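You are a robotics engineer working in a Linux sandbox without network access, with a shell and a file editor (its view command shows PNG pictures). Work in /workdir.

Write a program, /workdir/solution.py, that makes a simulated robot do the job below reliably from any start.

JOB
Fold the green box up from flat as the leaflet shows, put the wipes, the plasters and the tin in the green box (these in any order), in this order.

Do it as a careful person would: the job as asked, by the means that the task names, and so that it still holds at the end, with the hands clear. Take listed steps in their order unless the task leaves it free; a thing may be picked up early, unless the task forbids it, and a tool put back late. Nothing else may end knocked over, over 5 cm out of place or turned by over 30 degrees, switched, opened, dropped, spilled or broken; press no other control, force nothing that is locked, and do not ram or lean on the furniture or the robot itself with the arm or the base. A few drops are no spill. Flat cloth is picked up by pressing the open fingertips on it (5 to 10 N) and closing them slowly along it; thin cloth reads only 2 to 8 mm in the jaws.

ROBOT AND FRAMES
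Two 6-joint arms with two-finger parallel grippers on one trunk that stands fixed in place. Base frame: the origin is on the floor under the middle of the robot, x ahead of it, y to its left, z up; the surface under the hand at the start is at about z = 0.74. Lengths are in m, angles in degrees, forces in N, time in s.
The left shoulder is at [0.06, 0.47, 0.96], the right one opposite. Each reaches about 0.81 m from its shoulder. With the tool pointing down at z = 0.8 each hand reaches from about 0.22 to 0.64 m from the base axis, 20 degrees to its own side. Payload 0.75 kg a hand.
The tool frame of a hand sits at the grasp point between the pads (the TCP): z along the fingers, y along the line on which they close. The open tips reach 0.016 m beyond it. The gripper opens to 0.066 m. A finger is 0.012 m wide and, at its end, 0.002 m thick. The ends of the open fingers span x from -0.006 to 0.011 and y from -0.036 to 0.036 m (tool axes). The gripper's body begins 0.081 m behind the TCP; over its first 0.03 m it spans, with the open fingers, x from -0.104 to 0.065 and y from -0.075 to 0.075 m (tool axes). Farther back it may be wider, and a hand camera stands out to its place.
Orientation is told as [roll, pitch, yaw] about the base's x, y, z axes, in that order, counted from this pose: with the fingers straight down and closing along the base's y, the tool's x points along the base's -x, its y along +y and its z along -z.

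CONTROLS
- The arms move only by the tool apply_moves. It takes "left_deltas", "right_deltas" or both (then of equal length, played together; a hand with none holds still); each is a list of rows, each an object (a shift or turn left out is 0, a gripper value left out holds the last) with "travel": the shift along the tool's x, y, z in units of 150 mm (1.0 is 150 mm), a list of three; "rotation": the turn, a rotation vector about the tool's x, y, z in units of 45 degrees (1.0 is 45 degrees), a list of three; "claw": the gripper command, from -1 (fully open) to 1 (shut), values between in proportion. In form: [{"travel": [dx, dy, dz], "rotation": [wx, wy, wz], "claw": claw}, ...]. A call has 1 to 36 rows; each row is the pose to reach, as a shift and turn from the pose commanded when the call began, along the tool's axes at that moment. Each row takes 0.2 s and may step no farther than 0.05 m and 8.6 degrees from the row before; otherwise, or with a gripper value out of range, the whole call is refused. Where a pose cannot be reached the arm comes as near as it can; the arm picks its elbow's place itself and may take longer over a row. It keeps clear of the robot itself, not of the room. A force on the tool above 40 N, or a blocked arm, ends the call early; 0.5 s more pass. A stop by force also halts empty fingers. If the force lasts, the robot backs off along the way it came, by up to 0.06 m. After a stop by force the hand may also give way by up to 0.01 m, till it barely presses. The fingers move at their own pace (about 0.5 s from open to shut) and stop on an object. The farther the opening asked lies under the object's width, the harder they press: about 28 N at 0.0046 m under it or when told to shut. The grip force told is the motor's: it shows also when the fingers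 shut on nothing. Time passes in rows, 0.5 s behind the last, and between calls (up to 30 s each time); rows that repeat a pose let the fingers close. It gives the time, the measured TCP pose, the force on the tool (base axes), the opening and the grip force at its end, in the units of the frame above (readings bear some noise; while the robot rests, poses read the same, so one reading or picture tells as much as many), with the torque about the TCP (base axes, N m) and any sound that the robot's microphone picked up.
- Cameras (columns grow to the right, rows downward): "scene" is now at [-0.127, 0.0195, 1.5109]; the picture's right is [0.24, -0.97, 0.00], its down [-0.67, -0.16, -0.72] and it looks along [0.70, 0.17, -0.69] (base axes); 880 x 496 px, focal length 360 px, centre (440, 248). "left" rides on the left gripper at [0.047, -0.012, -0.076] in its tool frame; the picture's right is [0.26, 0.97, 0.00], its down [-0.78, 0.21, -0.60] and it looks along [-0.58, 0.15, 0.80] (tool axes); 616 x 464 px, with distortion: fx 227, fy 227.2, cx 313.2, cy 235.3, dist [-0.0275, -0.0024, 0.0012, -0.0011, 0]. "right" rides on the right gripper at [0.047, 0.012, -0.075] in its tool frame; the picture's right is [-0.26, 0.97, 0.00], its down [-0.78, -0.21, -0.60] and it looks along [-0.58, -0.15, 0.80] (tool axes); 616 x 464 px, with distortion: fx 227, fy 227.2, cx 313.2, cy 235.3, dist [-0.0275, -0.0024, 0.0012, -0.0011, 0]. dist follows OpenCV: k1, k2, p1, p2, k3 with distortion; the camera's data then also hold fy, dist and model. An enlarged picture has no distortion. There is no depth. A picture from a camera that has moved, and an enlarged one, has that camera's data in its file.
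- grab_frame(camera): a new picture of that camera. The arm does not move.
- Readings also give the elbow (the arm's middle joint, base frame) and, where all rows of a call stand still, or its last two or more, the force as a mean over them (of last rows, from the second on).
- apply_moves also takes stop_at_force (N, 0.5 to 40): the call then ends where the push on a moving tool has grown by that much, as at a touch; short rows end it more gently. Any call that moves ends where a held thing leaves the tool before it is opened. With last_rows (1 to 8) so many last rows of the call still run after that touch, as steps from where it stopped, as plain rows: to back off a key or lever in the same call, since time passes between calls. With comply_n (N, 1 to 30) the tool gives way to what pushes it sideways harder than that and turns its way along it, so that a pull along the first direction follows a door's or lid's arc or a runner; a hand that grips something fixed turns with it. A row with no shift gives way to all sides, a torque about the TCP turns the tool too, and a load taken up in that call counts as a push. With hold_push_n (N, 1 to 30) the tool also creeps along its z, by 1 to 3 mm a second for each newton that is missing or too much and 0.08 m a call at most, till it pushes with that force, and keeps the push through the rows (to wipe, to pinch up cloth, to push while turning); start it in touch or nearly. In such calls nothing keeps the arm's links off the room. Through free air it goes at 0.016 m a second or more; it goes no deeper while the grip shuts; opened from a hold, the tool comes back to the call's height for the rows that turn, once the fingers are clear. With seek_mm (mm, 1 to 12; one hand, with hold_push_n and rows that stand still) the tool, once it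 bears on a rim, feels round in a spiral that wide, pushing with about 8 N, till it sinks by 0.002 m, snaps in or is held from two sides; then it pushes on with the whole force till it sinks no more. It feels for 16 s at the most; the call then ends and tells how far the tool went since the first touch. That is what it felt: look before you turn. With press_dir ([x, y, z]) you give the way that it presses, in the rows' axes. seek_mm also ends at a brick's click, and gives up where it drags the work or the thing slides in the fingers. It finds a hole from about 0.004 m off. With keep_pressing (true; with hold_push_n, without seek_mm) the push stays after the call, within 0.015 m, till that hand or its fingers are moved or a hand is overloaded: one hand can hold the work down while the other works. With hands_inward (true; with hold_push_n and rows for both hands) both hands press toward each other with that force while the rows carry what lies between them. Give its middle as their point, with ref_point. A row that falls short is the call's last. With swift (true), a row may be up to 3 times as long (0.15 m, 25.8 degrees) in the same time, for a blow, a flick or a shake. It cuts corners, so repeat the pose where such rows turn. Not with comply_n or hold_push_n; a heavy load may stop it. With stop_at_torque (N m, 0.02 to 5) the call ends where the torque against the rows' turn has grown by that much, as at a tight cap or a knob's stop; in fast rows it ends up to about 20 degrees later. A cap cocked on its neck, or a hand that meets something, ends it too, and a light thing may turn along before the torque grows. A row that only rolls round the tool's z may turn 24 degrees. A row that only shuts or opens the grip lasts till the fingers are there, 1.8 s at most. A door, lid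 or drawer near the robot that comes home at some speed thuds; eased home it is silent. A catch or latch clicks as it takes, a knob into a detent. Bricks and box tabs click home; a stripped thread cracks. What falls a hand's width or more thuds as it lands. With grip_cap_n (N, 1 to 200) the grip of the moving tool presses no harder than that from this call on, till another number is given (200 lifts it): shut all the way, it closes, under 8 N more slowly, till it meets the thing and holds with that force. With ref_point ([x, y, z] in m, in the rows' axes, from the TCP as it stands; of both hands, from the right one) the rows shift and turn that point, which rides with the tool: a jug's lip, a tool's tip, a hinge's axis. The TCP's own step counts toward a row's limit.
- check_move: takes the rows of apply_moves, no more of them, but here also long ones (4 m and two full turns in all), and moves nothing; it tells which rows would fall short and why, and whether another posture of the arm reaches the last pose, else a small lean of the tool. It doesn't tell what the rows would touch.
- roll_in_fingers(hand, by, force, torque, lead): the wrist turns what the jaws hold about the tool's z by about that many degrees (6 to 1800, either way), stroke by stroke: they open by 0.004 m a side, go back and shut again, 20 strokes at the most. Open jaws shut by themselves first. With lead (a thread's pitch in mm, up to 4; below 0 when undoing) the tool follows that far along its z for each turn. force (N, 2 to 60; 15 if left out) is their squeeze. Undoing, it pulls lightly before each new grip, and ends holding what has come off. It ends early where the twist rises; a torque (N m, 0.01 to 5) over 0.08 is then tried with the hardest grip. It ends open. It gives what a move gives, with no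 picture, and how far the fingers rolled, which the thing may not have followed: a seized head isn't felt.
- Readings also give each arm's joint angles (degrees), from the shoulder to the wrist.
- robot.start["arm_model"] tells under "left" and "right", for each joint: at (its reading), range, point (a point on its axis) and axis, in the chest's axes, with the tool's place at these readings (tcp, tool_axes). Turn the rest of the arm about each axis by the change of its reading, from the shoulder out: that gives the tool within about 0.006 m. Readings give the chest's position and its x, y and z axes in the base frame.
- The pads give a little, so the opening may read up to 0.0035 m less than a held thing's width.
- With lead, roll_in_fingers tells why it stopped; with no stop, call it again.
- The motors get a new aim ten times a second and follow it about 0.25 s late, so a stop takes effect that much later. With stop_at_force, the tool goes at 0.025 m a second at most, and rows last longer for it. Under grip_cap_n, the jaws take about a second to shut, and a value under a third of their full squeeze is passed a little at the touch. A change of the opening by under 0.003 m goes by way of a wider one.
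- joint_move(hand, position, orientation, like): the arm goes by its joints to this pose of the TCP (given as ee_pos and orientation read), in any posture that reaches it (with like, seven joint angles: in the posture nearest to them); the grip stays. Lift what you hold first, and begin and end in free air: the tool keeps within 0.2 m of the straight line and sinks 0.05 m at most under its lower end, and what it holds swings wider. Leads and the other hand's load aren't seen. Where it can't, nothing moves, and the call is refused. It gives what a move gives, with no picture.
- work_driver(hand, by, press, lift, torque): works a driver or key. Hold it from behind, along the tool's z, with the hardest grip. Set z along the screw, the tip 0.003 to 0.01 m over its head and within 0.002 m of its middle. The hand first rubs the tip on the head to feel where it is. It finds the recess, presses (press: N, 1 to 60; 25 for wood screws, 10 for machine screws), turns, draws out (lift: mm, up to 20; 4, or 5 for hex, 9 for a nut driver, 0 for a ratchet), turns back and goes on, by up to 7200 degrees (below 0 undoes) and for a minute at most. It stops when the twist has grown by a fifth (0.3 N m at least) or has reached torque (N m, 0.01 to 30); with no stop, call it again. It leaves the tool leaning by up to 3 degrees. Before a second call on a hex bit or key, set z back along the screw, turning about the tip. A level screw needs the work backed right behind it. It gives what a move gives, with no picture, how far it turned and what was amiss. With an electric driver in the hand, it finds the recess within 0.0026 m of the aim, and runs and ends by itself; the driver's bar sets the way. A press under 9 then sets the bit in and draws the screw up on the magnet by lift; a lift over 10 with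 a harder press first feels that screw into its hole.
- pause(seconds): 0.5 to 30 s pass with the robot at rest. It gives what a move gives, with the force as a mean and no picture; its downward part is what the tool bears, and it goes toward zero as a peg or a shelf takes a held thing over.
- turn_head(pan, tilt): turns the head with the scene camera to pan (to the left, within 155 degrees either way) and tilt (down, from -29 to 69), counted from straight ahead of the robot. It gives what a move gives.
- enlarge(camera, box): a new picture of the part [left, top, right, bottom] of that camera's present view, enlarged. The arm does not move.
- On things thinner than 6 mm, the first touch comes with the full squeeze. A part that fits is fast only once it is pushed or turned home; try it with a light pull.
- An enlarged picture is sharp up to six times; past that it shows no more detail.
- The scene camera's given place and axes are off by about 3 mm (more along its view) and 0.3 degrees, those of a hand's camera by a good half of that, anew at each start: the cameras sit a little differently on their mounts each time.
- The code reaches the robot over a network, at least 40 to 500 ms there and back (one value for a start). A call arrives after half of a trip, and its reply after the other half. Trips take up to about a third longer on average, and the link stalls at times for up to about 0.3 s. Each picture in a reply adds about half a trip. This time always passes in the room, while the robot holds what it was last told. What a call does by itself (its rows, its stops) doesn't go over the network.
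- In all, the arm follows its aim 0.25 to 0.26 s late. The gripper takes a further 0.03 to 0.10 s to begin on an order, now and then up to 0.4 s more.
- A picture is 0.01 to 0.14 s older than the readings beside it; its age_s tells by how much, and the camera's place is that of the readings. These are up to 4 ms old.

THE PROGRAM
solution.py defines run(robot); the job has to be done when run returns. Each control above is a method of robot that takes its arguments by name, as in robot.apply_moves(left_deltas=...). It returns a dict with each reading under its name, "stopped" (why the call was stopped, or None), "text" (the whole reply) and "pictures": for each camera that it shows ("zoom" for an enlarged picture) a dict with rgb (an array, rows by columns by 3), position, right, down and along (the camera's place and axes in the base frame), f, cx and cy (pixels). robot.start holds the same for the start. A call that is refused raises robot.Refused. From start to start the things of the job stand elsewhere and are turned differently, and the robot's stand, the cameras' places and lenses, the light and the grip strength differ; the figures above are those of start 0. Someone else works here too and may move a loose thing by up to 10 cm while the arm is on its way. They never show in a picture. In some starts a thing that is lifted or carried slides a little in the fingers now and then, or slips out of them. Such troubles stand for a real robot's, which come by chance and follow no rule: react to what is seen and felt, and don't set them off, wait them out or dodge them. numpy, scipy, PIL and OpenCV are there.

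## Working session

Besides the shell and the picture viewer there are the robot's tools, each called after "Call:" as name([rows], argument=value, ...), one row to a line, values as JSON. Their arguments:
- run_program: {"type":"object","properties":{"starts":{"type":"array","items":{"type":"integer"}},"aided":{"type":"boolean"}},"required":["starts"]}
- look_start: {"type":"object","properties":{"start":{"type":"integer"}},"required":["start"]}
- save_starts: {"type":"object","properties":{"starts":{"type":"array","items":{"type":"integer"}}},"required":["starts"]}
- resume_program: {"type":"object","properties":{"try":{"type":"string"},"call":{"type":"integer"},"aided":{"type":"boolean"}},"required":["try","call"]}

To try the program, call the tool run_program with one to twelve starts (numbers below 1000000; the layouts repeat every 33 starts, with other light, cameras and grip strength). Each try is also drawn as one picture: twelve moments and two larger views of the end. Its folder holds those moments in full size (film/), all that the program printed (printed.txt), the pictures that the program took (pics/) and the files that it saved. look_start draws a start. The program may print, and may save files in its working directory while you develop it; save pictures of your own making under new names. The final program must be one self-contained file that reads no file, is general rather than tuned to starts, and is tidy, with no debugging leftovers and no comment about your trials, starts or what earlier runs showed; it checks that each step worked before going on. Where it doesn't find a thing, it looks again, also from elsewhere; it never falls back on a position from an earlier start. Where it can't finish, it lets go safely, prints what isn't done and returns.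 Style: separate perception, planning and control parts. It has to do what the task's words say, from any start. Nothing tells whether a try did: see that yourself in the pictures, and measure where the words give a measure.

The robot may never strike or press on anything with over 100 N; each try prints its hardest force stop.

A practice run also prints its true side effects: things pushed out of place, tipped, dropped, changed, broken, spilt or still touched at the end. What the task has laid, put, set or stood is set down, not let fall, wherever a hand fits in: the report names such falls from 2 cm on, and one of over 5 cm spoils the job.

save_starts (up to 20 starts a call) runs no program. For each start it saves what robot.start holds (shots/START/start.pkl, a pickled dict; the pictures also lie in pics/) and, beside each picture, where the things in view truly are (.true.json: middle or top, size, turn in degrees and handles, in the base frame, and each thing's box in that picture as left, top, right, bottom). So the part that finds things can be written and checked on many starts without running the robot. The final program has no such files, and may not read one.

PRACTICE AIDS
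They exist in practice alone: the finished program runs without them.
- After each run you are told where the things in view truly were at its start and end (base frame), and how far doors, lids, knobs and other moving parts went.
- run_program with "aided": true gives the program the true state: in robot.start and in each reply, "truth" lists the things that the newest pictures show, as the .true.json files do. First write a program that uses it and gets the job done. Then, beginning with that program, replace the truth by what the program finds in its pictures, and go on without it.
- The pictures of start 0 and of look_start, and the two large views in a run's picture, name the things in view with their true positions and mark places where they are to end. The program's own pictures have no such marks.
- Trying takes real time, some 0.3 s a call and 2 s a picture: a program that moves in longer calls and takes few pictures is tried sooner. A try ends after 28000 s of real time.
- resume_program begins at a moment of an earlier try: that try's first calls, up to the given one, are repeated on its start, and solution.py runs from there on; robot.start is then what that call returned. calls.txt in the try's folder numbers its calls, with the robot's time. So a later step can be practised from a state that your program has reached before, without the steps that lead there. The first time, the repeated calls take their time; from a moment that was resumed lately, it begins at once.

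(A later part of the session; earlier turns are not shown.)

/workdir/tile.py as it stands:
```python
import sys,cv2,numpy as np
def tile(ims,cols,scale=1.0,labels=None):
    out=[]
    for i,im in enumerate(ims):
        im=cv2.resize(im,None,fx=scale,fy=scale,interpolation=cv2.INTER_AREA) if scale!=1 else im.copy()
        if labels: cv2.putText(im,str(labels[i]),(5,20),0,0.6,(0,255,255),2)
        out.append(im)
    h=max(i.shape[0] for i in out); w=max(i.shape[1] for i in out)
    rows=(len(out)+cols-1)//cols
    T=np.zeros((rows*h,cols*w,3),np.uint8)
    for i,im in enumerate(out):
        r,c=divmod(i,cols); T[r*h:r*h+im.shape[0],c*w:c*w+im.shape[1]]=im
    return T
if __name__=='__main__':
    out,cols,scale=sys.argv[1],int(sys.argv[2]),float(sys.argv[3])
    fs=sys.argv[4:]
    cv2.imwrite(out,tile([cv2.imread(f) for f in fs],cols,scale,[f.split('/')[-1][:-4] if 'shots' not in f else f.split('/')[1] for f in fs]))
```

```bash
cd /workdir; cat ctl.py; cat dev.py
```

```text
import re
from vis import *
TIP = 0.016
TIP_SIDE = 0.004
FULL_OPEN = 0.066


class Interrupted(Exception):
    """A motion ended early or could not be made."""


class SagModel:
    """Learns how far the soft joints rest from their aims: an offset, a load term and friction."""

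    def __init__(self, hand):
        self.hand, self.slack = hand, np.zeros(6)
        self.weights = np.r_[np.zeros(6), 0, 0.13, 0.14, 0.45, 0.3, 0, np.ones(6)]
        self.C = np.diag(np.r_[[0.15] * 6, 0, 0.03, 0.05, 0.2, 0.2, 0, [0.25] * 6] ** 2)

    def loads(self, q):
        """Gravity torques, friction bands and the fingertips' Jacobian (mm and degrees)."""
        p, R, axes, points = chain(self.hand, q)
        masses = (((points[1] + points[2]) / 2, 0.8, 1), ((points[2] + points[3]) / 2, 0.9, 2), (p - 0.125 * R[:, 2], 1.0, 5))
        torque = sum(9.8 * m * (np.cross(c - points, -Z) * axes).sum(1) * (np.arange(6) <= last) for c, m, last in masses)
        band = np.array([0.13, 0.13 + 0.08 * abs(torque[1]), 0.4, 0.2, 0.22, 0.17])
        return torque, band, np.r_[np.cross(axes, p + TIP * R[:, 2] - points).T * RAD * 1000, axes.T]

    def aim(self, q, push):
        """The aim that brings the joints to q; push tells which way each is moving."""
        torque, band, _ = self.loads(q)
        offset, load, friction = self.weights.reshape(3, 6)
        return q - offset - load * torque + friction * band * push

    def advance(self, before, after):
        self.slack = np.clip(self.slack + (after - before) / self.loads(after)[1], -1, 1)

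    def learn(self, aim, p, R):
        torque, band, J = self.loads(aim)
        p0, R0 = chain(self.hand, aim)[:2]
        H = np.c_[J, J * torque, -J * band * self.slack]
        miss = np.r_[(p + TIP * R[:, 2] - p0 - TIP * R0[:, 2]) * 1000, rotvec(R @ R0.T)] - H @ self.weights
        if np.linalg.norm(miss[:3]) > 15:
            return miss
        self.C[:6, :6] += np.diag([0.06, 0.05, 0.05, 0.06, 0.06, 0.06]) ** 2
        K = self.C @ H.T @ np.linalg.inv(H @ self.C @ H.T + np.diag([0.7, 0.7, 0.8, 0.4, 0.4, 0.4]) ** 2)
        self.weights, self.C = self.weights + K @ miss, self.C - K @ H @ self.C
        return miss


class Arm:
    """Moves one hand through true poses; a waypoint is (position, axes, opening or None)."""

    def __init__(self, rig, hand):
        self.rig, self.hand, self.sag = rig, hand, SagModel(hand)
        self.aim = self.goal = None
        self.push, self.opening = np.zeros(6), FULL_OPEN

    def told(self, name):
        return self.rig.readings[f"{self.hand}_{name}"]

    @property
    def reading(self):
        return np.array(self.told("ee_pos")), rpy(*self.told("orientation")), np.delete(self.told("joint angles"), 2)

    @property
    def pose(self):
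        return self.rig.belief.true_tool(self.hand, self.reading)[:2]

    @property
    def width(self):
        return self.told("gripper_width")

    def joints(self, p, R):
        found = self.rig.belief.as_read(self.hand, np.array(p, float), R)
        if found is None:
            raise Interrupted("out of reach")
        return found[2]

    def take_over(self):
        """Makes the robot's commanded pose a known one."""
        position, orientation = self.told("ee_pos"), self.told("orientation")
        self.rig.call("joint_move", hand=self.hand, position=position, orientation=orientation,
                      like=self.told("joint angles"))
        self.aim, self.goal = (np.array(position), rpy(*orientation)), self.pose

    def follow(self, way, step=0.025, loaded=False, bearing=False, **options):
        """Goes along straight pieces; loaded: the hand touches something, bearing: it presses down."""
        rows, (p0, R0) = [], self.goal
        for p, R, opening in way:
            w = rotvec(R0.T @ R)
            n = int(max(1, np.ceil(np.linalg.norm(p - p0) / step), np.ceil(np.linalg.norm(w) / 6)))
            rows += [(self.joints(p0 + (p - p0) * t, R0 @ turn(w * t)), opening) for t in np.arange(1, n + 1) / n]
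            p0, R0 = p, R
        self.goal = p0, R0
        self.play(rows, loaded or bearing, bearing, options)

    def go(self, p, R, opening=None, **options):
        self.follow([(p, R, opening)], **options)

    def swing(self, p, R, opening=None):
        """Goes to a pose by turning all joints evenly."""
        q0, q1 = self.joints(*self.goal), self.joints(p, R)
        n = 1
        while True:
            qs = np.linspace(q0, q1, n + 1)
            poses = [chain(self.hand, q) for q in qs]
            if all(np.linalg.norm(a[0] - b[0]) < 0.035 and np.linalg.norm(rotvec(a[1].T @ b[1])) < 6.8 for a, b in zip(poses, poses[1:])):
                break
            n += 1 + n // 6
        self.goal = p, R
        self.play([(q, opening) for q in qs[1:]], False, False, {})

    def settle(self, within=0.001, tries=2):
        for _ in range(tries):
            (p, R), (p0, R0) = self.pose, self.goal
            if np.linalg.norm(p + TIP * R[:, 2] - p0 - TIP * R0[:, 2]) < within:
                return
            self.go(*self.goal)

    def play(self, rows, loaded, bearing, options):
        last, aims = joints_for(self.hand, *self.reading[:2]), []
        last = self.reading[2] if last is None else last
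        for q, opening in rows:
            self.push, last = np.clip(self.push + (q - last) / 0.1, -1, 1), q
            if bearing:
                rise = self.sag.loads(q)[2][2]
                self.push = np.where(np.abs(rise) > 2, -np.sign(rise), self.push)
            if opening is not None and (abs(opening - self.opening) > 0.0031 or opening in (0, FULL_OPEN)):
                self.opening = opening
            aims.append((self.sag.aim(q, self.push), self.opening))
        done = 0
        while done < len(aims):
            done += self.send(aims[done:done + 36], options, loaded)
        if not loaded:
            self.miss = self.sag.learn(aims[-1][0], *self.reading[:2])

    def send(self, aims, options, loaded):
        """Plays up to 36 aims and returns how many of them are done."""
        (p0, R0), rows, before = self.aim, [], joints_for(self.hand, *self.aim)
        for q, opening in aims:
            p, R = chain(self.hand, q)[:2]
            rows.append({"travel": list(R0.T @ (p - p0) / 0.15), "rotation": list(rotvec(R0.T @ R) / 45),
                         "claw": float(np.clip(1 - 2 * opening / FULL_OPEN, -1, 1))})
            self.sag.advance(q if before is None else before, q)
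            before = q
        reply = self.rig.call("apply_moves", **{self.hand + "_deltas": rows}, **options)
        self.aim = p, R
        if reply["stopped"]:
            self.aim = self.reading[:2]
            if loaded and "left the tool" in reply["stopped"]:
                row = re.search(r"row (\d+)", reply["stopped"])
                return max(1, int(row.group(1)) - 1) if row else len(aims)
            self.goal = self.pose
            raise Interrupted(reply["stopped"])
        short = [key for key in reply if "reach" in key]
        if short:
            self.take_over()
            raise Interrupted(f"{short[0]}: {reply[short[0]]}")
        return len(aims)

    def grip(self, opening, force=200):
        """Opens or shuts the jaws with the arm at rest."""
        self.opening = opening
        row = {"claw": float(np.clip(1 - 2 * opening / FULL_OPEN, -1, 1))}
        if self.rig.call("apply_moves", **{self.hand + "_deltas": [row]}, grip_cap_n=force)["stopped"]:
            self.aim = self.reading[:2]
        return self.width


class Rig:
    """The robot with its latest readings, its two arms and the belief about where things are."""

    def __init__(self, robot):
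        self.robot, self.readings, self.belief = robot, robot.start, Estimator()
        self.arms = {hand: Arm(self, hand) for hand in SHOULDER}

    def call(self, name, **arguments):
        reply = getattr(self.robot, name)(**arguments)
        if "left_ee_pos" in reply:
            self.readings = reply
        return reply

    def picture(self, camera):
        data = self.call("grab_frame", camera=camera)["pictures"][camera]
        if camera == "scene":
            self.overview = Picture(data, camera)
            return self.overview
        return Picture(data, camera, self.arms[camera].reading)

    def close_up(self, point, half):
        """An enlarged picture from the scene camera around a point."""
        u, v = self.overview.project(np.array(point))
        rows, columns = self.overview.light.shape
        wide = half * columns / rows
        u, v = np.clip(u, wide, columns - wide), np.clip(v, half, rows - half)
        box = [int(u - wide), int(v - half), int(u + wide), int(v + half)]
        return Picture(self.call("enlarge", camera="scene", box=box)["pictures"]["zoom"], "scene")
"""dev harness: truth, logs, resume"""
import os,pickle,traceback
from ctl import *
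import ctl
from tile import tile
np.set_printoptions(precision=4,suppress=True,linewidth=200,legacy='1.25')
SHORT={'front wall':'F','back wall':'B','left front ear':'LF','right front ear':'RF','left back ear':'LB','right back ear':'RB','left outer wall':'Lo','left wall top':'Lt','left inner wall':'Li','right outer wall':'Ro','right wall top':'Rt','right inner wall':'Ri'}
class Spy:
    def __init__(s,robot):
        s.robot=robot; s.start=robot.start; s.Refused=robot.Refused; s.T={}; s.calls=0; s.ims=[]; s.labs=[]; s.state=None; s.seen=[]; s.note(robot.start); s.extra=''; s.fresh={}
    def note(s,o):
        s.seen=[t['name'] for t in o.get('truth',[])]
        for t in o.get('truth',[]): s.T[t['name']]=t
    def dump(s):
        if s.state is None: return
        os.makedirs('st',exist_ok=True)
        pickle.dump((s.state(),s.T),open('st/%d.pkl'%s.calls,'wb'))
    def __getattr__(s,name):
        f=getattr(s.robot,name)
        def call(**kw):
            s.dump(); o=f(**kw); s.calls+=1; s.note(o)
            if 'left_ee_pos' in o:
                s.time=o['time']
                e=[(k,v) for k,v in o.items() if not k.startswith(('left','right','chest','head','stops so')) and k not in('text','time','stopped','truth','pictures')]
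                if e: print('  !!',s.calls,str(e)[:200])
            return o
        return call
    def box(s):
        t=s.T['green box']; x=np.r_[t['centre'][:2],TABLE_Z+CARD/2,0,0,t['yaw'],np.zeros(12)]
        for k,v in SHORT.items():
            if 'green box '+k in s.T: x[6+HINGES.index(v)]=s.T['green box '+k]['now']
        return Box(x)
    def truth(s):
        b=s.T.get('green box')
        if b is None: return ''
        return '| %s %s t%s '%(b['centre'],b['yaw'],b['tilt'])+' '.join('%s=%g'%(v,s.T['green box '+k]['now']) for k,v in SHORT.items() if 'green box '+k in s.seen and abs(s.T['green box '+k]['now'])>0.5)
    def keep(s,pic,lab='',box=None):
        im=draw(pic,box) if box is not None else np.ascontiguousarray(pic.rgb[...,::-1])
        if im.shape[1]>700: im=im[16:480,132:748]
        s.ims.append(im); s.labs.append('%d %s'%(s.calls,lab))
    def sheet(s,cols=4,scale=0.6):
        if s.ims:
            im=tile(s.ims,cols,scale,s.labs); cv2.imwrite('/workdir/v/a.png',im); cv2.imwrite('sheet.png',im)
def rig_state(g):
    return dict(belief=g.belief,arms={h:{k:v for k,v in a.__dict__.items() if k!='rig'} for h,a in g.arms.items()},readings={k:v for k,v in g.readings.items() if k!='pictures'})
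def make(robot,run=None,call=None,old=False):
    spy=Spy(robot); g=Rig(spy)
    if run:
        d=pickle.load(open('/workdir/runs/%s/'%run+(old if isinstance(old,str) else 'st/%d.pkl'%call),'rb')); spy.calls=call
        if old: g.belief=d['est']; spy.T=d['T']; g.readings=d['o']; g.arms['left'].opening=d['o']['left_gripper_width']
        else:
            d,spy.T=d; g.belief=d['belief']; g.readings=d['readings']
            for h,a in d['arms'].items(): g.arms[h].__dict__.update(a); g.arms[h].goal=g.arms[h].pose
        g.picture('scene')
    spy.state=lambda:rig_state(g)
    if old or not run: g.arms['left'].take_over()
    return spy,g
def snap(g,lab,hand='left',half=60):
    s=g.robot; s.keep(g.close_up(s.box().p+[0,0,.03],half),lab)
    if hand: s.keep(g.picture(hand),lab)
def lerp(a,b,n): return [tuple(np.array(a,float)+(np.array(b)-np.array(a))*(i+1)/n) for i in range(n)]
def frame(z,y):
    z=unit(z); y=unit(y-z*(y@z)); return np.c_[np.cross(y,z),y,z]
def report(g,m,lab=''):
    s=g.robot; b=s.box(); arm=g.arms['left']; sx=-1 if m=='L' else 1; u=b.R[:,0]*sx; O=b.point('base',[sx*0.0983,0,0]); p,R=arm.pose; w=arm.width
    y=R[:,1]*np.sign(R[:,1]@u); out=''
    for nm,k in (('A',-1),('B',1)):
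        q=p+R[:,2]*TIP+R[:,0]*0.004+k*y*w/2; pi,Ri=b.frames[m+'i']; l=Ri.T@(q-pi)
        out+=' %s(%.0f,%.0f r%.0f h%.1f)'%(nm,(q-O)@u*1000,(q-O)[2]*1000,l[0]*sx*1000-163.2,-l[2]*1000)
    e=(p-arm.goal[0])*1000; t=s.T['green box']
    print(s.calls,lab,out,'e %.1f %.1f'%(e@u,e[2]),'w%.1f g%.0f'%(w*1000,arm.told('grip_force')),'Fz',arm.told('wrist_force')[2],'oti',*[b.angle[m+k] for k in 'oti'],'ear',b.angle[m+'F'],'FB',b.angle['F'],b.angle['B'],t['centre'][:2],t['yaw'],'T%d'%t['tilt'])
```

```bash
cd /workdir; cat ex4.py; cat ex5.py
```

```text
from dev import *
from ex3 import best_flip
def polar(r,a): return r*np.array([np.cos(a*RAD),np.sin(a*RAD)])
class Section:
    def __init__(s,b,name,along=0):
        k={'F':-Y,'B':Y,'L':-X,'R':X}[name]; s.u=b.R@k; s.axis=np.cross(s.u,Z)
        s.O=b.point('base',k*(0.0615 if name in 'FB' else 0.0983))+s.axis*along/1000; s.Rv=frame(-Z,s.u)
    def hold(s,side,x,z,roll,w):
        Q=rot(s.axis,roll); R=Q@s.Rv
        return s.O+s.u*x/1000+Z*z/1000-side*Q@s.u*w/2000-R[:,2]*TIP-R[:,0]*TIP_SIDE,R,w/1000
    def choose(s,*rolls):
        if best_flip([s.hold(0,0,30,a,0)[:2] for a in rolls]): s.Rv=s.Rv@rot(Z,180)
        return s
    def seg(s,side,*keys,jaws=True):
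        way=[]
        for a,c in zip(keys,keys[1:]):
            k=int(max(1,abs(c[3]-a[3])//4,np.ceil(abs(c[2]-a[2])/5),np.ceil(np.hypot(c[0]-a[0],c[1]-a[1])/5)))
            way+=[s.hold(side,*v) for v in lerp(a,c,k)]
        return way if jaws else [(p,R,None) for p,R,_ in way]
def lg(g,*ns):
    b=g.robot.box(); a=g.arms['left']
    return '/'.join('%g'%b.angle[n] for n in ns)+'|%.1f/%.0f/%.0f'%(a.width*1000,a.told('grip_force'),a.told('wrist_force')[2])
def approach(arm,p,R,w,back=0.06):
    arm.swing(p-R[:,2]*back,R,w); arm.go(p,R); arm.settle()
def up(arm,dz=0.08,w=None):
    p,R=arm.goal; arm.go(p+Z*dz,R,w)
def look(g): g.close_up(g.robot.box().p,60); return g.robot.box()
def pinch(g,n,top,first,D=3,d=8,cap=20,r0=-2.5):
    arm=g.arms['left']; S=Section(g.robot.box(),n).choose(0,top)
    if first: approach(arm,*S.hold(-1,-D,6,r0,66))
    else: arm.go(*S.hold(-1,-D,6,r0,66)); arm.settle()
    arm.go(*S.hold(-1,-D,1.4-d,r0,66),bearing=True)
    arm.follow([(*S.hold(-1,-D,1.4-d,r0,60)[:2],0.045)],bearing=True,grip_cap_n=cap); L=[lg(g,n)]; w=max(arm.width*1000,56)
    arm.follow([(*S.hold(-1,-D,1.4-d,x,w)[:2],None) for x in np.linspace(r0,top,15)[1:]],bearing=True); L.append(lg(g,n))
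    arm.follow([(*S.hold(-1,-D,5,top,w)[:2],None),S.hold(-1,-D,8,top,66),S.hold(-1,-D,8,top,66)],loaded=True)
    print(g.robot.calls,'pinch',' '.join(L),'->',lg(g,n))
def close_up(g,n,D=8,d=3,top=30):
    arm=g.arms['left']; S=Section(g.robot.box(),n).choose(0,top); z=1.4-d
    arm.follow([S.hold(-1,-D,6,0,66),S.hold(-1,-D,z,1,66)],bearing=True)
    arm.follow(S.seg(-1,(-D,z,1,66),(-D,z,5,30),(-D,z,top,8)),bearing=True,grip_cap_n=20); L=lg(g,n)
    arm.follow([S.hold(-1,-D,4,top,8)]+S.seg(-1,(-D,4,top,8),(-D,7,0,48)),loaded=True)
    print(g.robot.calls,'close',L,'->',g.robot.truth())
def overbend(g,n,top=170,lean=44,r=45):
    arm=g.arms['left']; b=g.robot.box(); a0=b.angle[n]; S=Section(b,n).choose(a0-90,0,lean); o='F' if n=='B' else 'B'
    approach(arm,*S.hold(0,*polar(r,a0),a0-90,30),back=0.05); arm.grip(0,8); L=[lg(g,n)]
    face=lambda a:polar(r,a)+polar(1.4,a-90)
    way=[S.hold(0,*polar(r,a),a-90,0) for a in np.linspace(a0,90+lean,16)[1:]]
    arm.follow(way+S.seg(1,(*face(90+lean),lean,2.8),(*face(156),lean-3,7.5),jaws=False),loaded=True); L.append(lg(g,n,o))
    first=S.hold(1,*face(157),lean-5,14)
    arm.follow([(*first[:2],None),S.hold(1,*face(158),lean-8,18)]+S.seg(1,(*face(158),lean-8,18),(*face(163),20,18),(*face(top),10,18)),loaded=True); L.append(lg(g,n,o))
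    arm.follow(S.seg(1,*[(*face(a),10,18) for a in np.linspace(top,85,7)]),loaded=True); L.append(lg(g,n,o))
    up(arm,0.05)
    print(g.robot.calls,'over',' '.join(L),'->',g.robot.truth())
def grasp_pose(b,n,local,down,flip=None,**angles):
    b=b.with_angles(**angles); p,R=b.frames[n]; Q=frame(R@np.array(down,float),R[:,2])
    if flip: Q=Q@rot(Z,180)
    return b.point(n,local)-Q[:,0]*0.004,Q
def ear(g,n,top=155,r=0.039,depth=0.002):
    arm=g.arms['left']; b=g.robot.box(); sy=-1 if n[1]=='F' else 1; sx=-1 if n[0]=='L' else 1; a0=b.angle[n]
    P=lambda a,f=0:grasp_pose(b,n,[sx*(0.095+r),sy*(0.114-depth),0],[0,-sy,0],f,**{n:a})
    f=best_flip([P(a) for a in np.linspace(a0,top,5)])
    approach(arm,*P(a0,f),0.024,back=0.05); arm.grip(0); L=[lg(g,n,n[1])]
    arm.follow([(*P(x,f),None) for x in np.linspace(a0,top,28)[1:]],loaded=True); L.append(lg(g,n,n[1])+' y%g'%g.robot.box().yaw)
    rest=0.58*top-6.5
    arm.follow([(*P(x,f),None) for x in np.linspace(top,rest,14)[1:]],loaded=True); L.append(lg(g,n,n[1]))
    arm.grip(0.024); up(arm,0.05)
    print(g.robot.calls,'ear',' '.join(L),'->',g.robot.truth())
def wall_grasp(b,n,x,r,pitch,f):
    sy=-1 if n=='F' else 1
    R=grasp_pose(b,n,[0,0,0],[np.sin(np.radians(pitch)),-sy*np.cos(np.radians(pitch)),0],f)[1]
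    return b.point(n,[x,sy*(0.0615+r),0])-R[:,2]*TIP-R[:,0]*0.004,R
def slide(g,n,x,y,yaw):
    arm=g.arms['left']; b=g.robot.box()
    def P(t,f=0):
        v=b.x.copy(); v[[0,1,5]]+=t*(np.array([x,y,yaw])-v[[0,1,5]]); return wall_grasp(Box(v),n,0,0.03,0,f)
    f=best_flip([P(t) for t in (0,.5,1)])
    approach(arm,*P(0,f),0.03,back=0.05); arm.grip(0)
    arm.follow([(*P(t,f),None) for t in np.linspace(0,1,16)[1:]],loaded=True)
    arm.grip(0.03); up(arm,0.06); print(g.robot.calls,'slide',g.robot.truth())
def drag(g,x,y,yaw,d=0.003):
    arm=g.arms['left']; b=g.robot.box(); R=frame(-Z,b.R[:,1]); top=b.p+Z*(CARD/2+TIP)
    R=R@rot(Z,180*best_flip([(top,R),(top,rot(Z,yaw-b.yaw)@R)]))
    approach(arm,top+Z*0.005,R,0.066); arm.go(top-Z*d,R,bearing=True); p=np.r_[x,y,top[2]]
    arm.follow([(top+(p-top)*t-Z*d,rot(Z,(yaw-b.yaw)*t)@R,None) for t in np.linspace(0,1,20)[1:]],bearing=True); print(lg(g,'F')); up(arm,0.03); print(g.robot.calls,'drag',g.robot.truth())
def tip_fold(g,m,n,top=100,pitch=40,x=0.02,lift=0.002):
    arm=g.arms['left']; b=g.robot.box(); sx=-1 if m=='L' else 1; O=b.point('base',[sx*0.0983,0,0]); axis=b.R[:,1]*sx
    def P(a,f=0):
        p,R=wall_grasp(b,n,sx*x,0.022,sx*pitch,f); Q=rot(axis,a)
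        return O+Q@(p-O)+Z*lift*min(1,a/20),Q@R
    f=best_flip([P(a) for a in np.linspace(0,top,6)])
    approach(arm,*P(0,f),0.03,back=0.07); arm.grip(0)
    arm.follow([(*P(x,f),None) for x in np.linspace(0,top,22)[1:]],loaded=True); L=lg(g,m+'o','F','B')
    arm.follow([(*P(x,f),None) for x in np.linspace(top,0,20)[1:]],loaded=True)
    arm.grip(0.03); p,R=arm.goal; arm.go(p-R[:,2]*0.08,R); print(g.robot.calls,'tipfold',L,g.robot.truth())
def long_wall(g,n):
    for k in range(4):
        if look(g).angle[n]>29: break
        if g.robot.box().angle[n]<10: pinch(g,n,42,k==0)
        else: pinch(g,n,45,k==0,D=5,d=5,cap=12)
    close_up(g,n); up(g.arms['left'],0.08); look(g); overbend(g,n)
from ex4 import *
def late(way):
    ws=[None]+[w for _,_,w in way]
    return [(p,R,w) for (p,R,_),w in zip(way+way[-1:],ws)]
def rep(g,S,n,lab):
    s=g.robot; b=s.box(); arm=g.arms['left']; S1=Section(b,n); p,R=arm.pose; w=arm.width; y=R[:,1]*np.sign(R[:,1]@S1.u); out=''
    for nm,k in (('A',-1),('B',1)):
        q=p+R[:,2]*TIP+R[:,0]*0.004+k*y*w/2-S1.O; out+=' %s(%.0f,%.1f)'%(nm,q@S1.u*1000,q[2]*1000)
    e=(p-arm.goal[0])*1000
    print(s.calls,lab,out,'e %.1f %.1f'%(e@S1.u,e[2]),'slid %.0f'%((S1.O-S.O)@S.u*1000),lg(g,n,'F' if n=='B' else 'B'),'tilt',s.T['green box']['tilt'])
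def overbend(g,n,top=182,lean=48,r=45):
    arm=g.arms['left']; b=g.robot.box(); a0=b.angle[n]; S=Section(b,n).choose(a0-90,0,lean)
    approach(arm,*S.hold(0,*polar(r,a0),a0-90,30),back=0.05); arm.grip(0,8); rep(g,S,n,'grasp')
    face=lambda a:polar(r,a)+polar(1.4,a-90)
    def run(lab,way,**kw): arm.follow(way,loaded=True,**kw); rep(g,S,n,lab)
    run('arc',[S.hold(0,*polar(r,a),a-90,0) for a in np.linspace(a0,90+lean,16)[1:]])
    run('cock',S.seg(1,(*face(90+lean),lean,2.8),(*face(152),lean-2,6),jaws=False))
    arm.opening=0.004
    run('open',late(S.seg(1,(*face(152),lean-2,6),(*face(155),40,22))))
    run('land',late(S.seg(1,(*face(155),40,22),(*face(158),25,42))))
    run('flat',S.seg(1,(*face(158),25,42),(*face(top),0,42)),bearing=True)
    run('back',S.seg(1,*[(*face(a),0,42) for a in np.linspace(top,85,7)]))
    up(arm,0.05); print(g.robot.truth())
def erect(g,n,top=91):
    arm=g.arms['left']; b=g.robot.box(); a0=b.angle[n]; S=Section(b,n).choose(0,1)
    approach(arm,*S.hold(0,*polar(45,a0),a0-90,30),back=0.05); arm.grip(0,8)
    arm.follow([S.hold(0,*polar(45,a),a-90,0) for a in np.linspace(a0,top,5)[1:]],loaded=True); L=lg(g,n)
    arm.follow([S.hold(0,*polar(45,a),a-90,0) for a in np.linspace(top,84,3)[1:]],loaded=True)
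    arm.grip(0.03); up(arm,0.06); print(g.robot.calls,'erect',L,g.robot.truth())
def tuck5(g,m,lean=42,r=29,cap=8):
    arm=g.arms['left']; b=g.robot.box(); a0=sum(b.angle[m+k] for k in 'oti'); S=Section(b,m).choose(a0-90,0,lean)
    def tip(psi):
        o=min(90,b.angle[m+'o']+(psi-a0)*0.55); t=min(48,(psi-o)*0.55)
        return polar(58,o)+polar(6.9,o+t)+polar(r,psi)
    def run(lab,way,**kw): arm.follow(way,loaded=True,**kw); report(g,m,lab)
    approach(arm,*S.hold(0,*tip(a0),a0-90,30)); arm.grip(0,cap); report(g,m,'grasp')
    run('up',[S.hold(0,*tip(a),min(a-90,lean),0) for a in np.linspace(a0,150,20)[1:]])
    x,z=tip(150); arm.opening=0.004
    run('cock',S.seg(1,(x+1,z+1,lean,7.5),(-35,69,lean,24)))
    run('closed',S.seg(1,(-35,69,lean,24),(-35,69,15,40),(-35,69,-27,40),(-35,69,-27,3)))
    run('open',S.seg(-1,(-38,69,-27,3),(-38,69,0,3),(-38,69,0,60)))
    finish(g,m,S)
def finish(g,m,S):
    arm=g.arms['left']
    def run(lab,way,**kw): arm.follow(way,loaded=True,**kw); report(g,m,lab)
    run('over',S.seg(-1,(-38,69,0,60),(-38,69,-26,60),(-38,68,-28,46)))
    keys=[(-38,68,-28,46)]
    for psi,roll in ((180,-26),(200,-20),(220,-14),(240,-8),(255,-3)):
        x,z=np.array([-8,62])+polar(32,psi); keys.append((x,z,roll,(2.5-x)/np.cos(roll*RAD)))
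    for k in range(5): run('down',S.seg(-1,*keys[k:k+2]),grip_cap_n=30)
    run('mid',[S.hold(0,-3.5,22,0,12)]); arm.grip(0,30); report(g,m,'shut')
    for k in range(4):
        arm.grip(0.02); report(g,m,'o'); arm.grip(0); report(g,m,'shut')
    run('free',[S.hold(0,-3.5,22,0,30)])
```

```bash
cd /workdir; cat ex6.py; cat solution.py; grep -n "def overbend" -A28 old/ex.py; grep -n "def calibrate" -A25 lib.py; cat top.py
```

```text
from ex5 import *
def flip_for(hand,poses):
    c=[]
    for f in (0,1):
        qs=[joints_for(hand,p,R@rot(Z,180*f)) for p,R in poses]
        c.append(999 if any(q is None for q in qs) else max(abs(q[5]) for q in qs))
    return int(np.argmin(c))
def hold_pose(b,m,x,z,lean,w):
    sx=-1 if m=='L' else 1; u=b.R[:,0]*sx; O=b.point('base',[sx*0.0983,0,0])
    R=rot(np.cross(u,Z),-lean)@frame(-Z,b.R[:,1])
    if R[:,0]@u<0: R=R@rot(Z,180)
    return O+u*x/1000+Z*z/1000-R[:,2]*TIP-R[:,0]*TIP_SIDE,R,w/1000
def sync(g,spread=1.0):
    b=g.robot.box(); g.belief.reset(np.arange(18),b.x,np.r_[4e-4,4e-4,3e-4,.1,.1,.3,[.2]*12]*spread); return b
def calib_right(g,m):
    arm=g.arms['right']; b=look(g); arm.take_over()
    for k,(x,z,lean,spin) in enumerate(((40,150,20,0),(30,120,30,50),(30,120,22,-50),(20,100,20,0))):
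        p,R,w=hold_pose(b,m,x,z,lean,66); arm.swing(p,R@rot(Z,spin),w)
        pic=g.picture('right'); sync(g); n=g.belief.fit([pic],reaches=(40,40,25,12,8,4,3,3) if k==0 else (15,8,4,3,3))
        print('calib',n,g.belief.x[ARM['right']],joints_for('right',p,R@rot(Z,spin))); g.robot.keep(pic,'cal',g.belief.box); arm.goal=arm.pose
def hold_report(g,m,lab):
    b=g.robot.box(); arm=g.arms['right']; p,R=arm.pose; sx=-1 if m=='L' else 1
    q=b.R.T@(p+R[:,2]*TIP+R[:,0]*TIP_SIDE-b.point('base',[sx*0.0983,0,0]))*1000
    print(g.robot.calls,lab,'tip %.1f %.1f %.1f'%(q[0]*sx,q[1],q[2]),'w%.1f g%.0f'%(arm.width*1000,arm.told('grip_force')),arm.told('wrist_force'),'FB',b.angle['F'],b.angle['B'],'ears',b.angle[m+'F'],b.angle[m+'B'],'tilt',g.robot.T['green box']['tilt'])
def hold_ears(g,m,lean=15):
    arm=g.arms['right']; b=look(g); sx=-1 if m=='L' else 1; O=b.point('base',[sx*0.0983,0,0])
    P=np.array([b.R.T@(b.point(m+n,[sx*0.139,sy*0.109,0])-O)*1000 for n,sy in (('F',-1),('B',1))]); print(P)
    x=sx*P[:,0].mean(); z=P[:,2].mean()
    arm.swing(*hold_pose(b,m,x,z+30,lean,66)); arm.go(*hold_pose(b,m,x,z+9,lean,60)); arm.settle(); hold_report(g,m,'above')
    for dz,w in ((2,60),(-2,56),(-5,50),(-8,44),(-11,38),(-14,33)):
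        arm.go(*hold_pose(b,m,x,z+dz,lean,w),bearing=True); hold_report(g,m,(dz,w))
def end_roll(g,m,first=0,last=9):
    arm=g.arms['left']; b=look(g); S=Section(b,m).choose(-28,0,42); S.O[2]=TABLE_Z+CARD/2
    def run(lab,way,**kw): arm.follow(way,**{'loaded':True,**kw}); report(g,m,lab)
    def nip(top,D,d,cap,r0=-2.5):
        x=64.9-D
        arm.go(*S.hold(-1,x,8,r0,66)); arm.settle()
        run('press',[S.hold(-1,x,1.4-d,r0,66)],bearing=True,step=0.004)
        run('nip',[(*S.hold(-1,x,1.4-d,r0,60)[:2],0.045)],bearing=True,grip_cap_n=cap); w=max(arm.width*1000,56)
        run('roll',[(*S.hold(-1,x,1.4-d,a,w)[:2],None) for a in np.linspace(r0,top,15)[1:]],bearing=True)
        run('off',[(*S.hold(-1,x,5,top,w)[:2],None),S.hold(-1,x,8,top,66),S.hold(-1,x,8,top,66)])
    if first<=0<last:
        arm.swing(*S.hold(-1,62,70,0,66)); nip(42,3,6,20)
    if first<=1<last: nip(45,4,5,12)
    if first<=2<last:
        x=60; z=-2.6
        arm.go(*S.hold(-1,x,8,0,66)); arm.settle(); run('down',[S.hold(-1,x,z,1,66)],bearing=True,step=0.004)
        run('close',late(S.seg(-1,(x,z,1,66),(x,z,5,30),(x,z,10,8))),bearing=True,grip_cap_n=20)
        run('ease',[S.hold(0,64,5,8,8)]); arm.grip(0,12); report(g,m,'grasp')
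    if first<=3<last:
        P=lambda o:S.hold(0,*(polar(64-2*o/90,o)+[-7*min(1,o/45),4]),8,0)
        for o0,o1 in((0,20),(20,45),(45,70),(70,93),(93,55)): run('o%d'%o1,[P(o) for o in np.linspace(o0,o1,8)[1:]])
        arm.grip(0.03); p,R=arm.goal; arm.go(p-R[:,2]*0.08,R); report(g,m,'left'); snap(g,'swept'); assert g.robot.box().angle[m+'o']>30
    if first<=4<last:
        b=look(g); q=(b.point(m+'i',[(-1 if m=='L' else 1)*(0.1632+0.038),0,0])-S.O)*1000; x,z=q@S.u,q[2]; print('flap',x,z)
        arm.go(*S.hold(-1,x+28,z+45,-10,66)); arm.go(*S.hold(-1,x+28,z,-10,66))
        run('p1',S.seg(-1,(x+28,z,-10,66),(-6,86,-10,66)))
        run('p2',S.seg(-1,(-6,86,-10,66),(-32,76,-18,66),(-38,69,-26,66)))
    if first<=5<last:
        run('over',late(S.seg(-1,(-38,69,-26,66),(-38,68,-28,46))))
        keys=[(-38,68,-28,46)]
        for psi,roll in ((180,-26),(200,-20),(220,-14),(240,-8),(255,-3)):
            x,z=np.array([-7,60])+polar(32,psi); keys.append((x,z,roll,(2.5-x)/np.cos(roll*RAD)))
        for k in range(5): run('down',S.seg(-1,*keys[k:k+2]),grip_cap_n=30)
        run('mid',[S.hold(0,-3.5,24,0,12)]); arm.grip(0,30); report(g,m,'shut')
        arm.grip(0.03); report(g,m,'open')
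def tuck6(g,m,other,lean=42,r=29,cap=8,hold=True):
    arm=g.arms['left']; b=g.robot.box(); a0=sum(b.angle[m+k] for k in 'oti'); S=Section(b,m).choose(a0-90,0,lean)
    def tip(psi):
        o=min(88,b.angle[m+'o']+(psi-a0)*0.55); t=min(48,(psi-o)*0.55)
        return polar(58,o)+polar(6.9,o+t)+polar(r,psi)
    def run(lab,way,**kw): arm.follow(way,loaded=True,**kw); report(g,m,lab)
    approach(arm,*S.hold(0,*tip(a0),a0-90,30)); arm.grip(0,cap); report(g,m,'grasp')
    run('up',[S.hold(0,*tip(a),min(a-90,0),0) for a in np.linspace(a0,90,10)[1:]]+[S.hold(0,-1,92,0,0)])
    if hold: hold_ears(g,other,18); snap(g,'held',None)
    run('up',[S.hold(0,*tip(a),min(a-90,lean),0) for a in np.linspace(125,150,6)[1:]])
    x,z=tip(150); arm.opening=0.004
    run('cock',S.seg(1,(x+1,z+1,lean,7.5),(-35,69,lean,24)))
    run('closed',S.seg(1,(-35,69,lean,24),(-35,69,min(15,lean),40),(-35,69,-27,40),(-35,69,-27,3)))
    run('open',S.seg(-1,(-38,69,-27,3),(-38,69,0,3),(-38,69,0,60)))
    finish(g,m,S)
import os,sys
sys.path.insert(0,"/workdir")
from ex6 import *
def run(robot):
    spy,g=make(robot,'047_start9',344); arm=g.arms['left']; m='L'
    def run(lab,way,**kw): arm.follow(way,**{'loaded':True,**kw}); report(g,m,lab)
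    try:
        b=look(g); S=Section(b,'L').choose(-28,0,42); S.O[2]=TABLE_Z+CARD/2
        key=lambda x,z,roll:(x,z,roll,(2.5-x)/np.cos(roll*RAD))
        keys=[key(-33,40,-14),key(-35,28,-6),key(-34,18,0),key(-27,14,0),key(-20,15,0),key(-14,17,0),key(-9,19,0)]
        for k in range(len(keys)-1): run('down',S.seg(-1,*keys[k:k+2]),grip_cap_n=30)
        arm.grip(0,30); report(g,m,'shut')
        arm.grip(0.03); report(g,m,'open'); snap(g,'end')
    except (Interrupted,AssertionError) as e: print('INT',str(e)[:100]); report(g,'L'); snap(g,'int')
    finally: spy.dump(); spy.sheet(2,1)
42:def overbend(g,n,top,r=0.055):
43-    b=truth_box(g); sy=-1 if n=='F' else 1; a0=ang(g,n)
44-    P=lambda a,f=0:grasp_pose(b,n,[0,sy*(0.0615+r),0],[0,-sy,0],f,**{n:a})
45-    f=best_flip([P(a) for a in (a0,90,top)])
46-    approach(g,*P(a0,f),claw=claw_for(0.03),back=0.05)
47-    g.go(H,*P(a0,f),claw=1,grip_cap_n=200,quiet=True); L=[lg(g,n)]
48-    for a in np.linspace(a0,top,4)[1:]:
49-        g.path(H,[(*P(x,f),None) for x in np.linspace(a-(top-a0)/3,a,6)[1:]],quiet=True); L.append(lg(g,n))
50-    g.snap(H,'over')
51-    rest=(top-22)*2/3
52-    g.path(H,[(*P(x,f),None) for x in np.linspace(top,rest,10)[1:]],quiet=True); L.append(lg(g,n))
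53-    p,R=P(rest,f); g.go(H,p,R,claw=claw_for(0.03),quiet=True); g.go(H,p-R[:,2]*0.05,R,quiet=True)
54-    print('over',' '.join(L),'->',g.truth())
55-def drag(g,x,y,yaw,d=0.004):
56-    b=truth_box(g); R=pick(H,b.p,frame(-Z,b.R[:,1])); top=b.p+Z*(CARD/2+TIP)
57-    approach(g,top+Z*0.005,R); g.go(H,top-Z*d,R)
58-    g.go(H,np.r_[x,y,top[2]-d],rot(Z,yaw-b.yaw)@R,step=0.01,deg=3); up(g,0.03); print('drag',g.truth())
59-def ear(g,n,top=140,r=0.036,depth=0.004):
60-    b=truth_box(g); sy=-1 if n[1]=='F' else 1; sx=-1 if n[0]=='L' else 1; a0=ang(g,n)
61-    P=lambda a,f=0:grasp_pose(b,n,[sx*(0.095+r),sy*(0.114-depth),0],[0,-sy,0],f,**{n:a})
62-    f=best_flip([P(a) for a in np.linspace(a0,top,5)])
63-    approach(g,*P(a0,f),claw=claw_for(0.02),back=0.05)
64-    g.go(H,*P(a0,f),claw=1,grip_cap_n=200,quiet=True); L=[lg(g,n,n[1])]
65-    for a in np.linspace(a0,top,4)[1:]:
66-        g.path(H,[(*P(x,f),None) for x in np.linspace(a-(top-a0)/3,a,8)[1:]],quiet=True); L.append(lg(g,n,n[1])+' y%g'%g.T['green box']['yaw'])
67-    g.snap(H,'ear')
68-    rest=(top-22)*2/3
69-    g.path(H,[(*P(x,f),None) for x in np.linspace(top,rest,10)[1:]],quiet=True); L.append(lg(g,n,n[1]))
70-    p,R=P(rest,f); g.go(H,p,R,claw=claw_for(0.02),quiet=True); g.go(H,p-R[:,2]*0.05,R,quiet=True)
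--
72:def overbend(g,n,top,lean=38,r=0.047,cap=12):
73-    b=truth_box(g); sy=-1 if n=='F' else 1; a0=ang(g,n)
74-    def P(a,f=0):
75-        R=grasp_pose(b,n,[0,0,0],[0,-sy,0],f,**{n:min(a,90+lean)})[1]
76-        return b.with_angles(**{n:a}).point(n,[0,sy*(0.0615+r),0])-R[:,2]*TIP-R[:,0]*0.004,R
77-    f=best_flip([P(a) for a in (a0,90,top)])
78-    approach(g,*P(a0,f),claw=claw_for(0.03),back=0.05)
79-    g.go(H,*P(a0,f),claw=1,grip_cap_n=cap,quiet=True); L=[lg(g,n)]; last=a0
80-    for a in (90,90+lean,(90+lean+top)/2,top):
81-        g.path(H,[(*P(x,f),None) for x in np.linspace(last,a,6)[1:]],quiet=True); L.append(lg(g,n)+' t%g'%g.T['green box']['tilt']); last=a
82-    g.snap(H,'over')
83-    rest=0.58*top-6.5+8
84-    g.path(H,[(*P(x,f),None) for x in np.linspace(top,rest,12)[1:]],quiet=True); L.append(lg(g,n))
85-    p,R=P(rest,f); g.go(H,p,R,claw=claw_for(0.04),quiet=True); g.go(H,p-R[:,2]*0.05,R,quiet=True)
86-    print('over',' '.join(L),'->',g.truth())
87-def ear(g,n,top=155,r=0.039,depth=0.002):
88-    b=truth_box(g); sy=-1 if n[1]=='F' else 1; sx=-1 if n[0]=='L' else 1; a0=ang(g,n)
89-    P=lambda a,f=0:grasp_pose(b,n,[sx*(0.095+r),sy*(0.114-depth),0],[0,-sy,0],f,**{n:a})
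90-    f=best_flip([P(a) for a in np.linspace(a0,top,5)])
91-    approach(g,*P(a0,f),claw=claw_for(0.024),back=0.05)
92-    g.go(H,*P(a0,f),claw=1,grip_cap_n=200,quiet=True); L=[lg(g,n,n[1])]
93-    g.path(H,[(*P(x,f),None) for x in np.linspace(a0,top,22)[1:]],quiet=True); L.append(lg(g,n,n[1])+' y%g'%g.T['green box']['yaw'])
94-    rest=0.58*top-6.5+8
95-    g.path(H,[(*P(x,f),None) for x in np.linspace(top,rest,10)[1:]],quiet=True); L.append(lg(g,n,n[1]))
96-    p,R=P(rest,f); g.go(H,p,R,claw=claw_for(0.024),quiet=True); g.go(H,p-R[:,2]*0.05,R,quiet=True)
97-    print('ear',' '.join(L),'->',g.truth())
98-def wall_grasp(b,n,x,r,pitch,f):
99-    sy=-1 if n=='F' else 1
100-    R=grasp_pose(b,n,[0,0,0],[np.sin(np.radians(pitch)),-sy*np.cos(np.radians(pitch)),0],f)[1]
101:def calibrate(g,hands=('left',)):
102-    b=g.T['green box']; c=np.r_[b['centre'][:2],TABLE_Z+CARD/2]
103-    g.est.reset(np.arange(18),np.r_[c,0,0,b['yaw'],np.zeros(12)],np.r_[3e-4,3e-4,1e-4,.02,.02,.3,[.05]*12])
104-    for h in hands:
105-        sh=SHOULDER[h]; az=np.degrees(np.arctan2(c[1]-sh[1],c[0]-sh[0])); pics=[]; k=1 if h=='left' else -1
106-        far=np.linalg.norm((c-sh)[:2]); lean=np.clip((far-0.5)*200,0,50); back=rot(Z,az)@X*max(0.02,far-0.58)
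107-        for dz,roll,pitch,spin in((.17,0,5,0),(.12,25,-10,70),(.12,-25,-10,-70),(.14,0,-20,20)):
108-            R=rot(Z,az)@rot(X,roll)@rot(Y,pitch-lean)@rot(Z,spin)@R_DOWN
109-            g.free(h,c+[0,0,dz]-back,R,claw=-1,quiet=True); pics.append(g.grab(h))
110-            if len(pics)==1:
111-                e=Estimator(); e.x=g.est.x.copy(); e.C=g.est.C.copy(); g.est.fit(pics,reaches=(40,40,25,12,8,4,3))
112-            else: print(g.est.fit(pics[-1:]))
113-        print('calib',h,g.est.x[ARM[h]],g.est.x[MOUNT[h]])
114-
115-class Jaw:
116-    """Anchor finger A and pushing finger B in the plane across a crease. O on crease at floor level, u outward."""
117-    def __init__(s,g,h,O,u,flip=None,pitch=0):
118-        s.g,s.h,s.O,s.u=g,h,np.array(O),unit(u); s.axis=np.cross(s.u,Z)
119-        R=frame(-Z,s.u); s.R=pick(h,s.O,R) if flip is None else (R@rot(Z,180) if flip else R)
120-        s.R=rot(s.u,pitch)@s.R
121-    def pose(s,D,roll,w,press):
122-        Q=rot(s.axis,roll); R=Q@s.R
123-        return s.O-s.u*D+Q@s.u*w/2-R[:,2]*TIP-R[:,0]*0.004-Z*press,R
124-    def run(s,way,**kw):
125-        return s.g.path(s.h,[(*s.pose(*a),claw_for(a[2])) for a in way],**kw)
126-def truth_box(g):
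import sys,json,pickle
from vis import *
from tile import tile
def truth(i):
    T={}
    for c in ['scene','left','right']:
        for t in json.load(open(f'/workdir/shots/{i}/pics/000_{c}.true.json'))['things']: T[t['name']]=t
    return T
def start(i): return pickle.load(open(f'/workdir/shots/{i}/start.pkl','rb'))
def top(i,s=0.004):
    pic=Picture(start(i)['pictures']['scene'],'scene')
    yy,xx=np.meshgrid(np.arange(0.85,-0.55,-s),np.arange(1.05,0.1,-s))
    im=sample(np.ascontiguousarray(pic.rgb[...,::-1]),pic.project(np.stack([xx,yy,0*xx+0.74],-1)))
    px=lambda x,y:(int((0.85-y)/s),int((1.05-x)/s))
    for r in (0.6,0.69): cv2.circle(im,px(0.06,-0.47),int(r/s),(0,0,255),1)
    cv2.circle(im,px(0.06,0.47),int(0.6/s),(255,0,0),1)
    cv2.line(im,px(0.25,1),px(0.25,-1),(0,255,255),1)
    return im,px
if __name__=='__main__':
    ids=[int(a) for a in sys.argv[1:]]
    cv2.imwrite('v/a.png',tile([top(i)[0] for i in ids],5,1,[str(i) for i in ids]))
```

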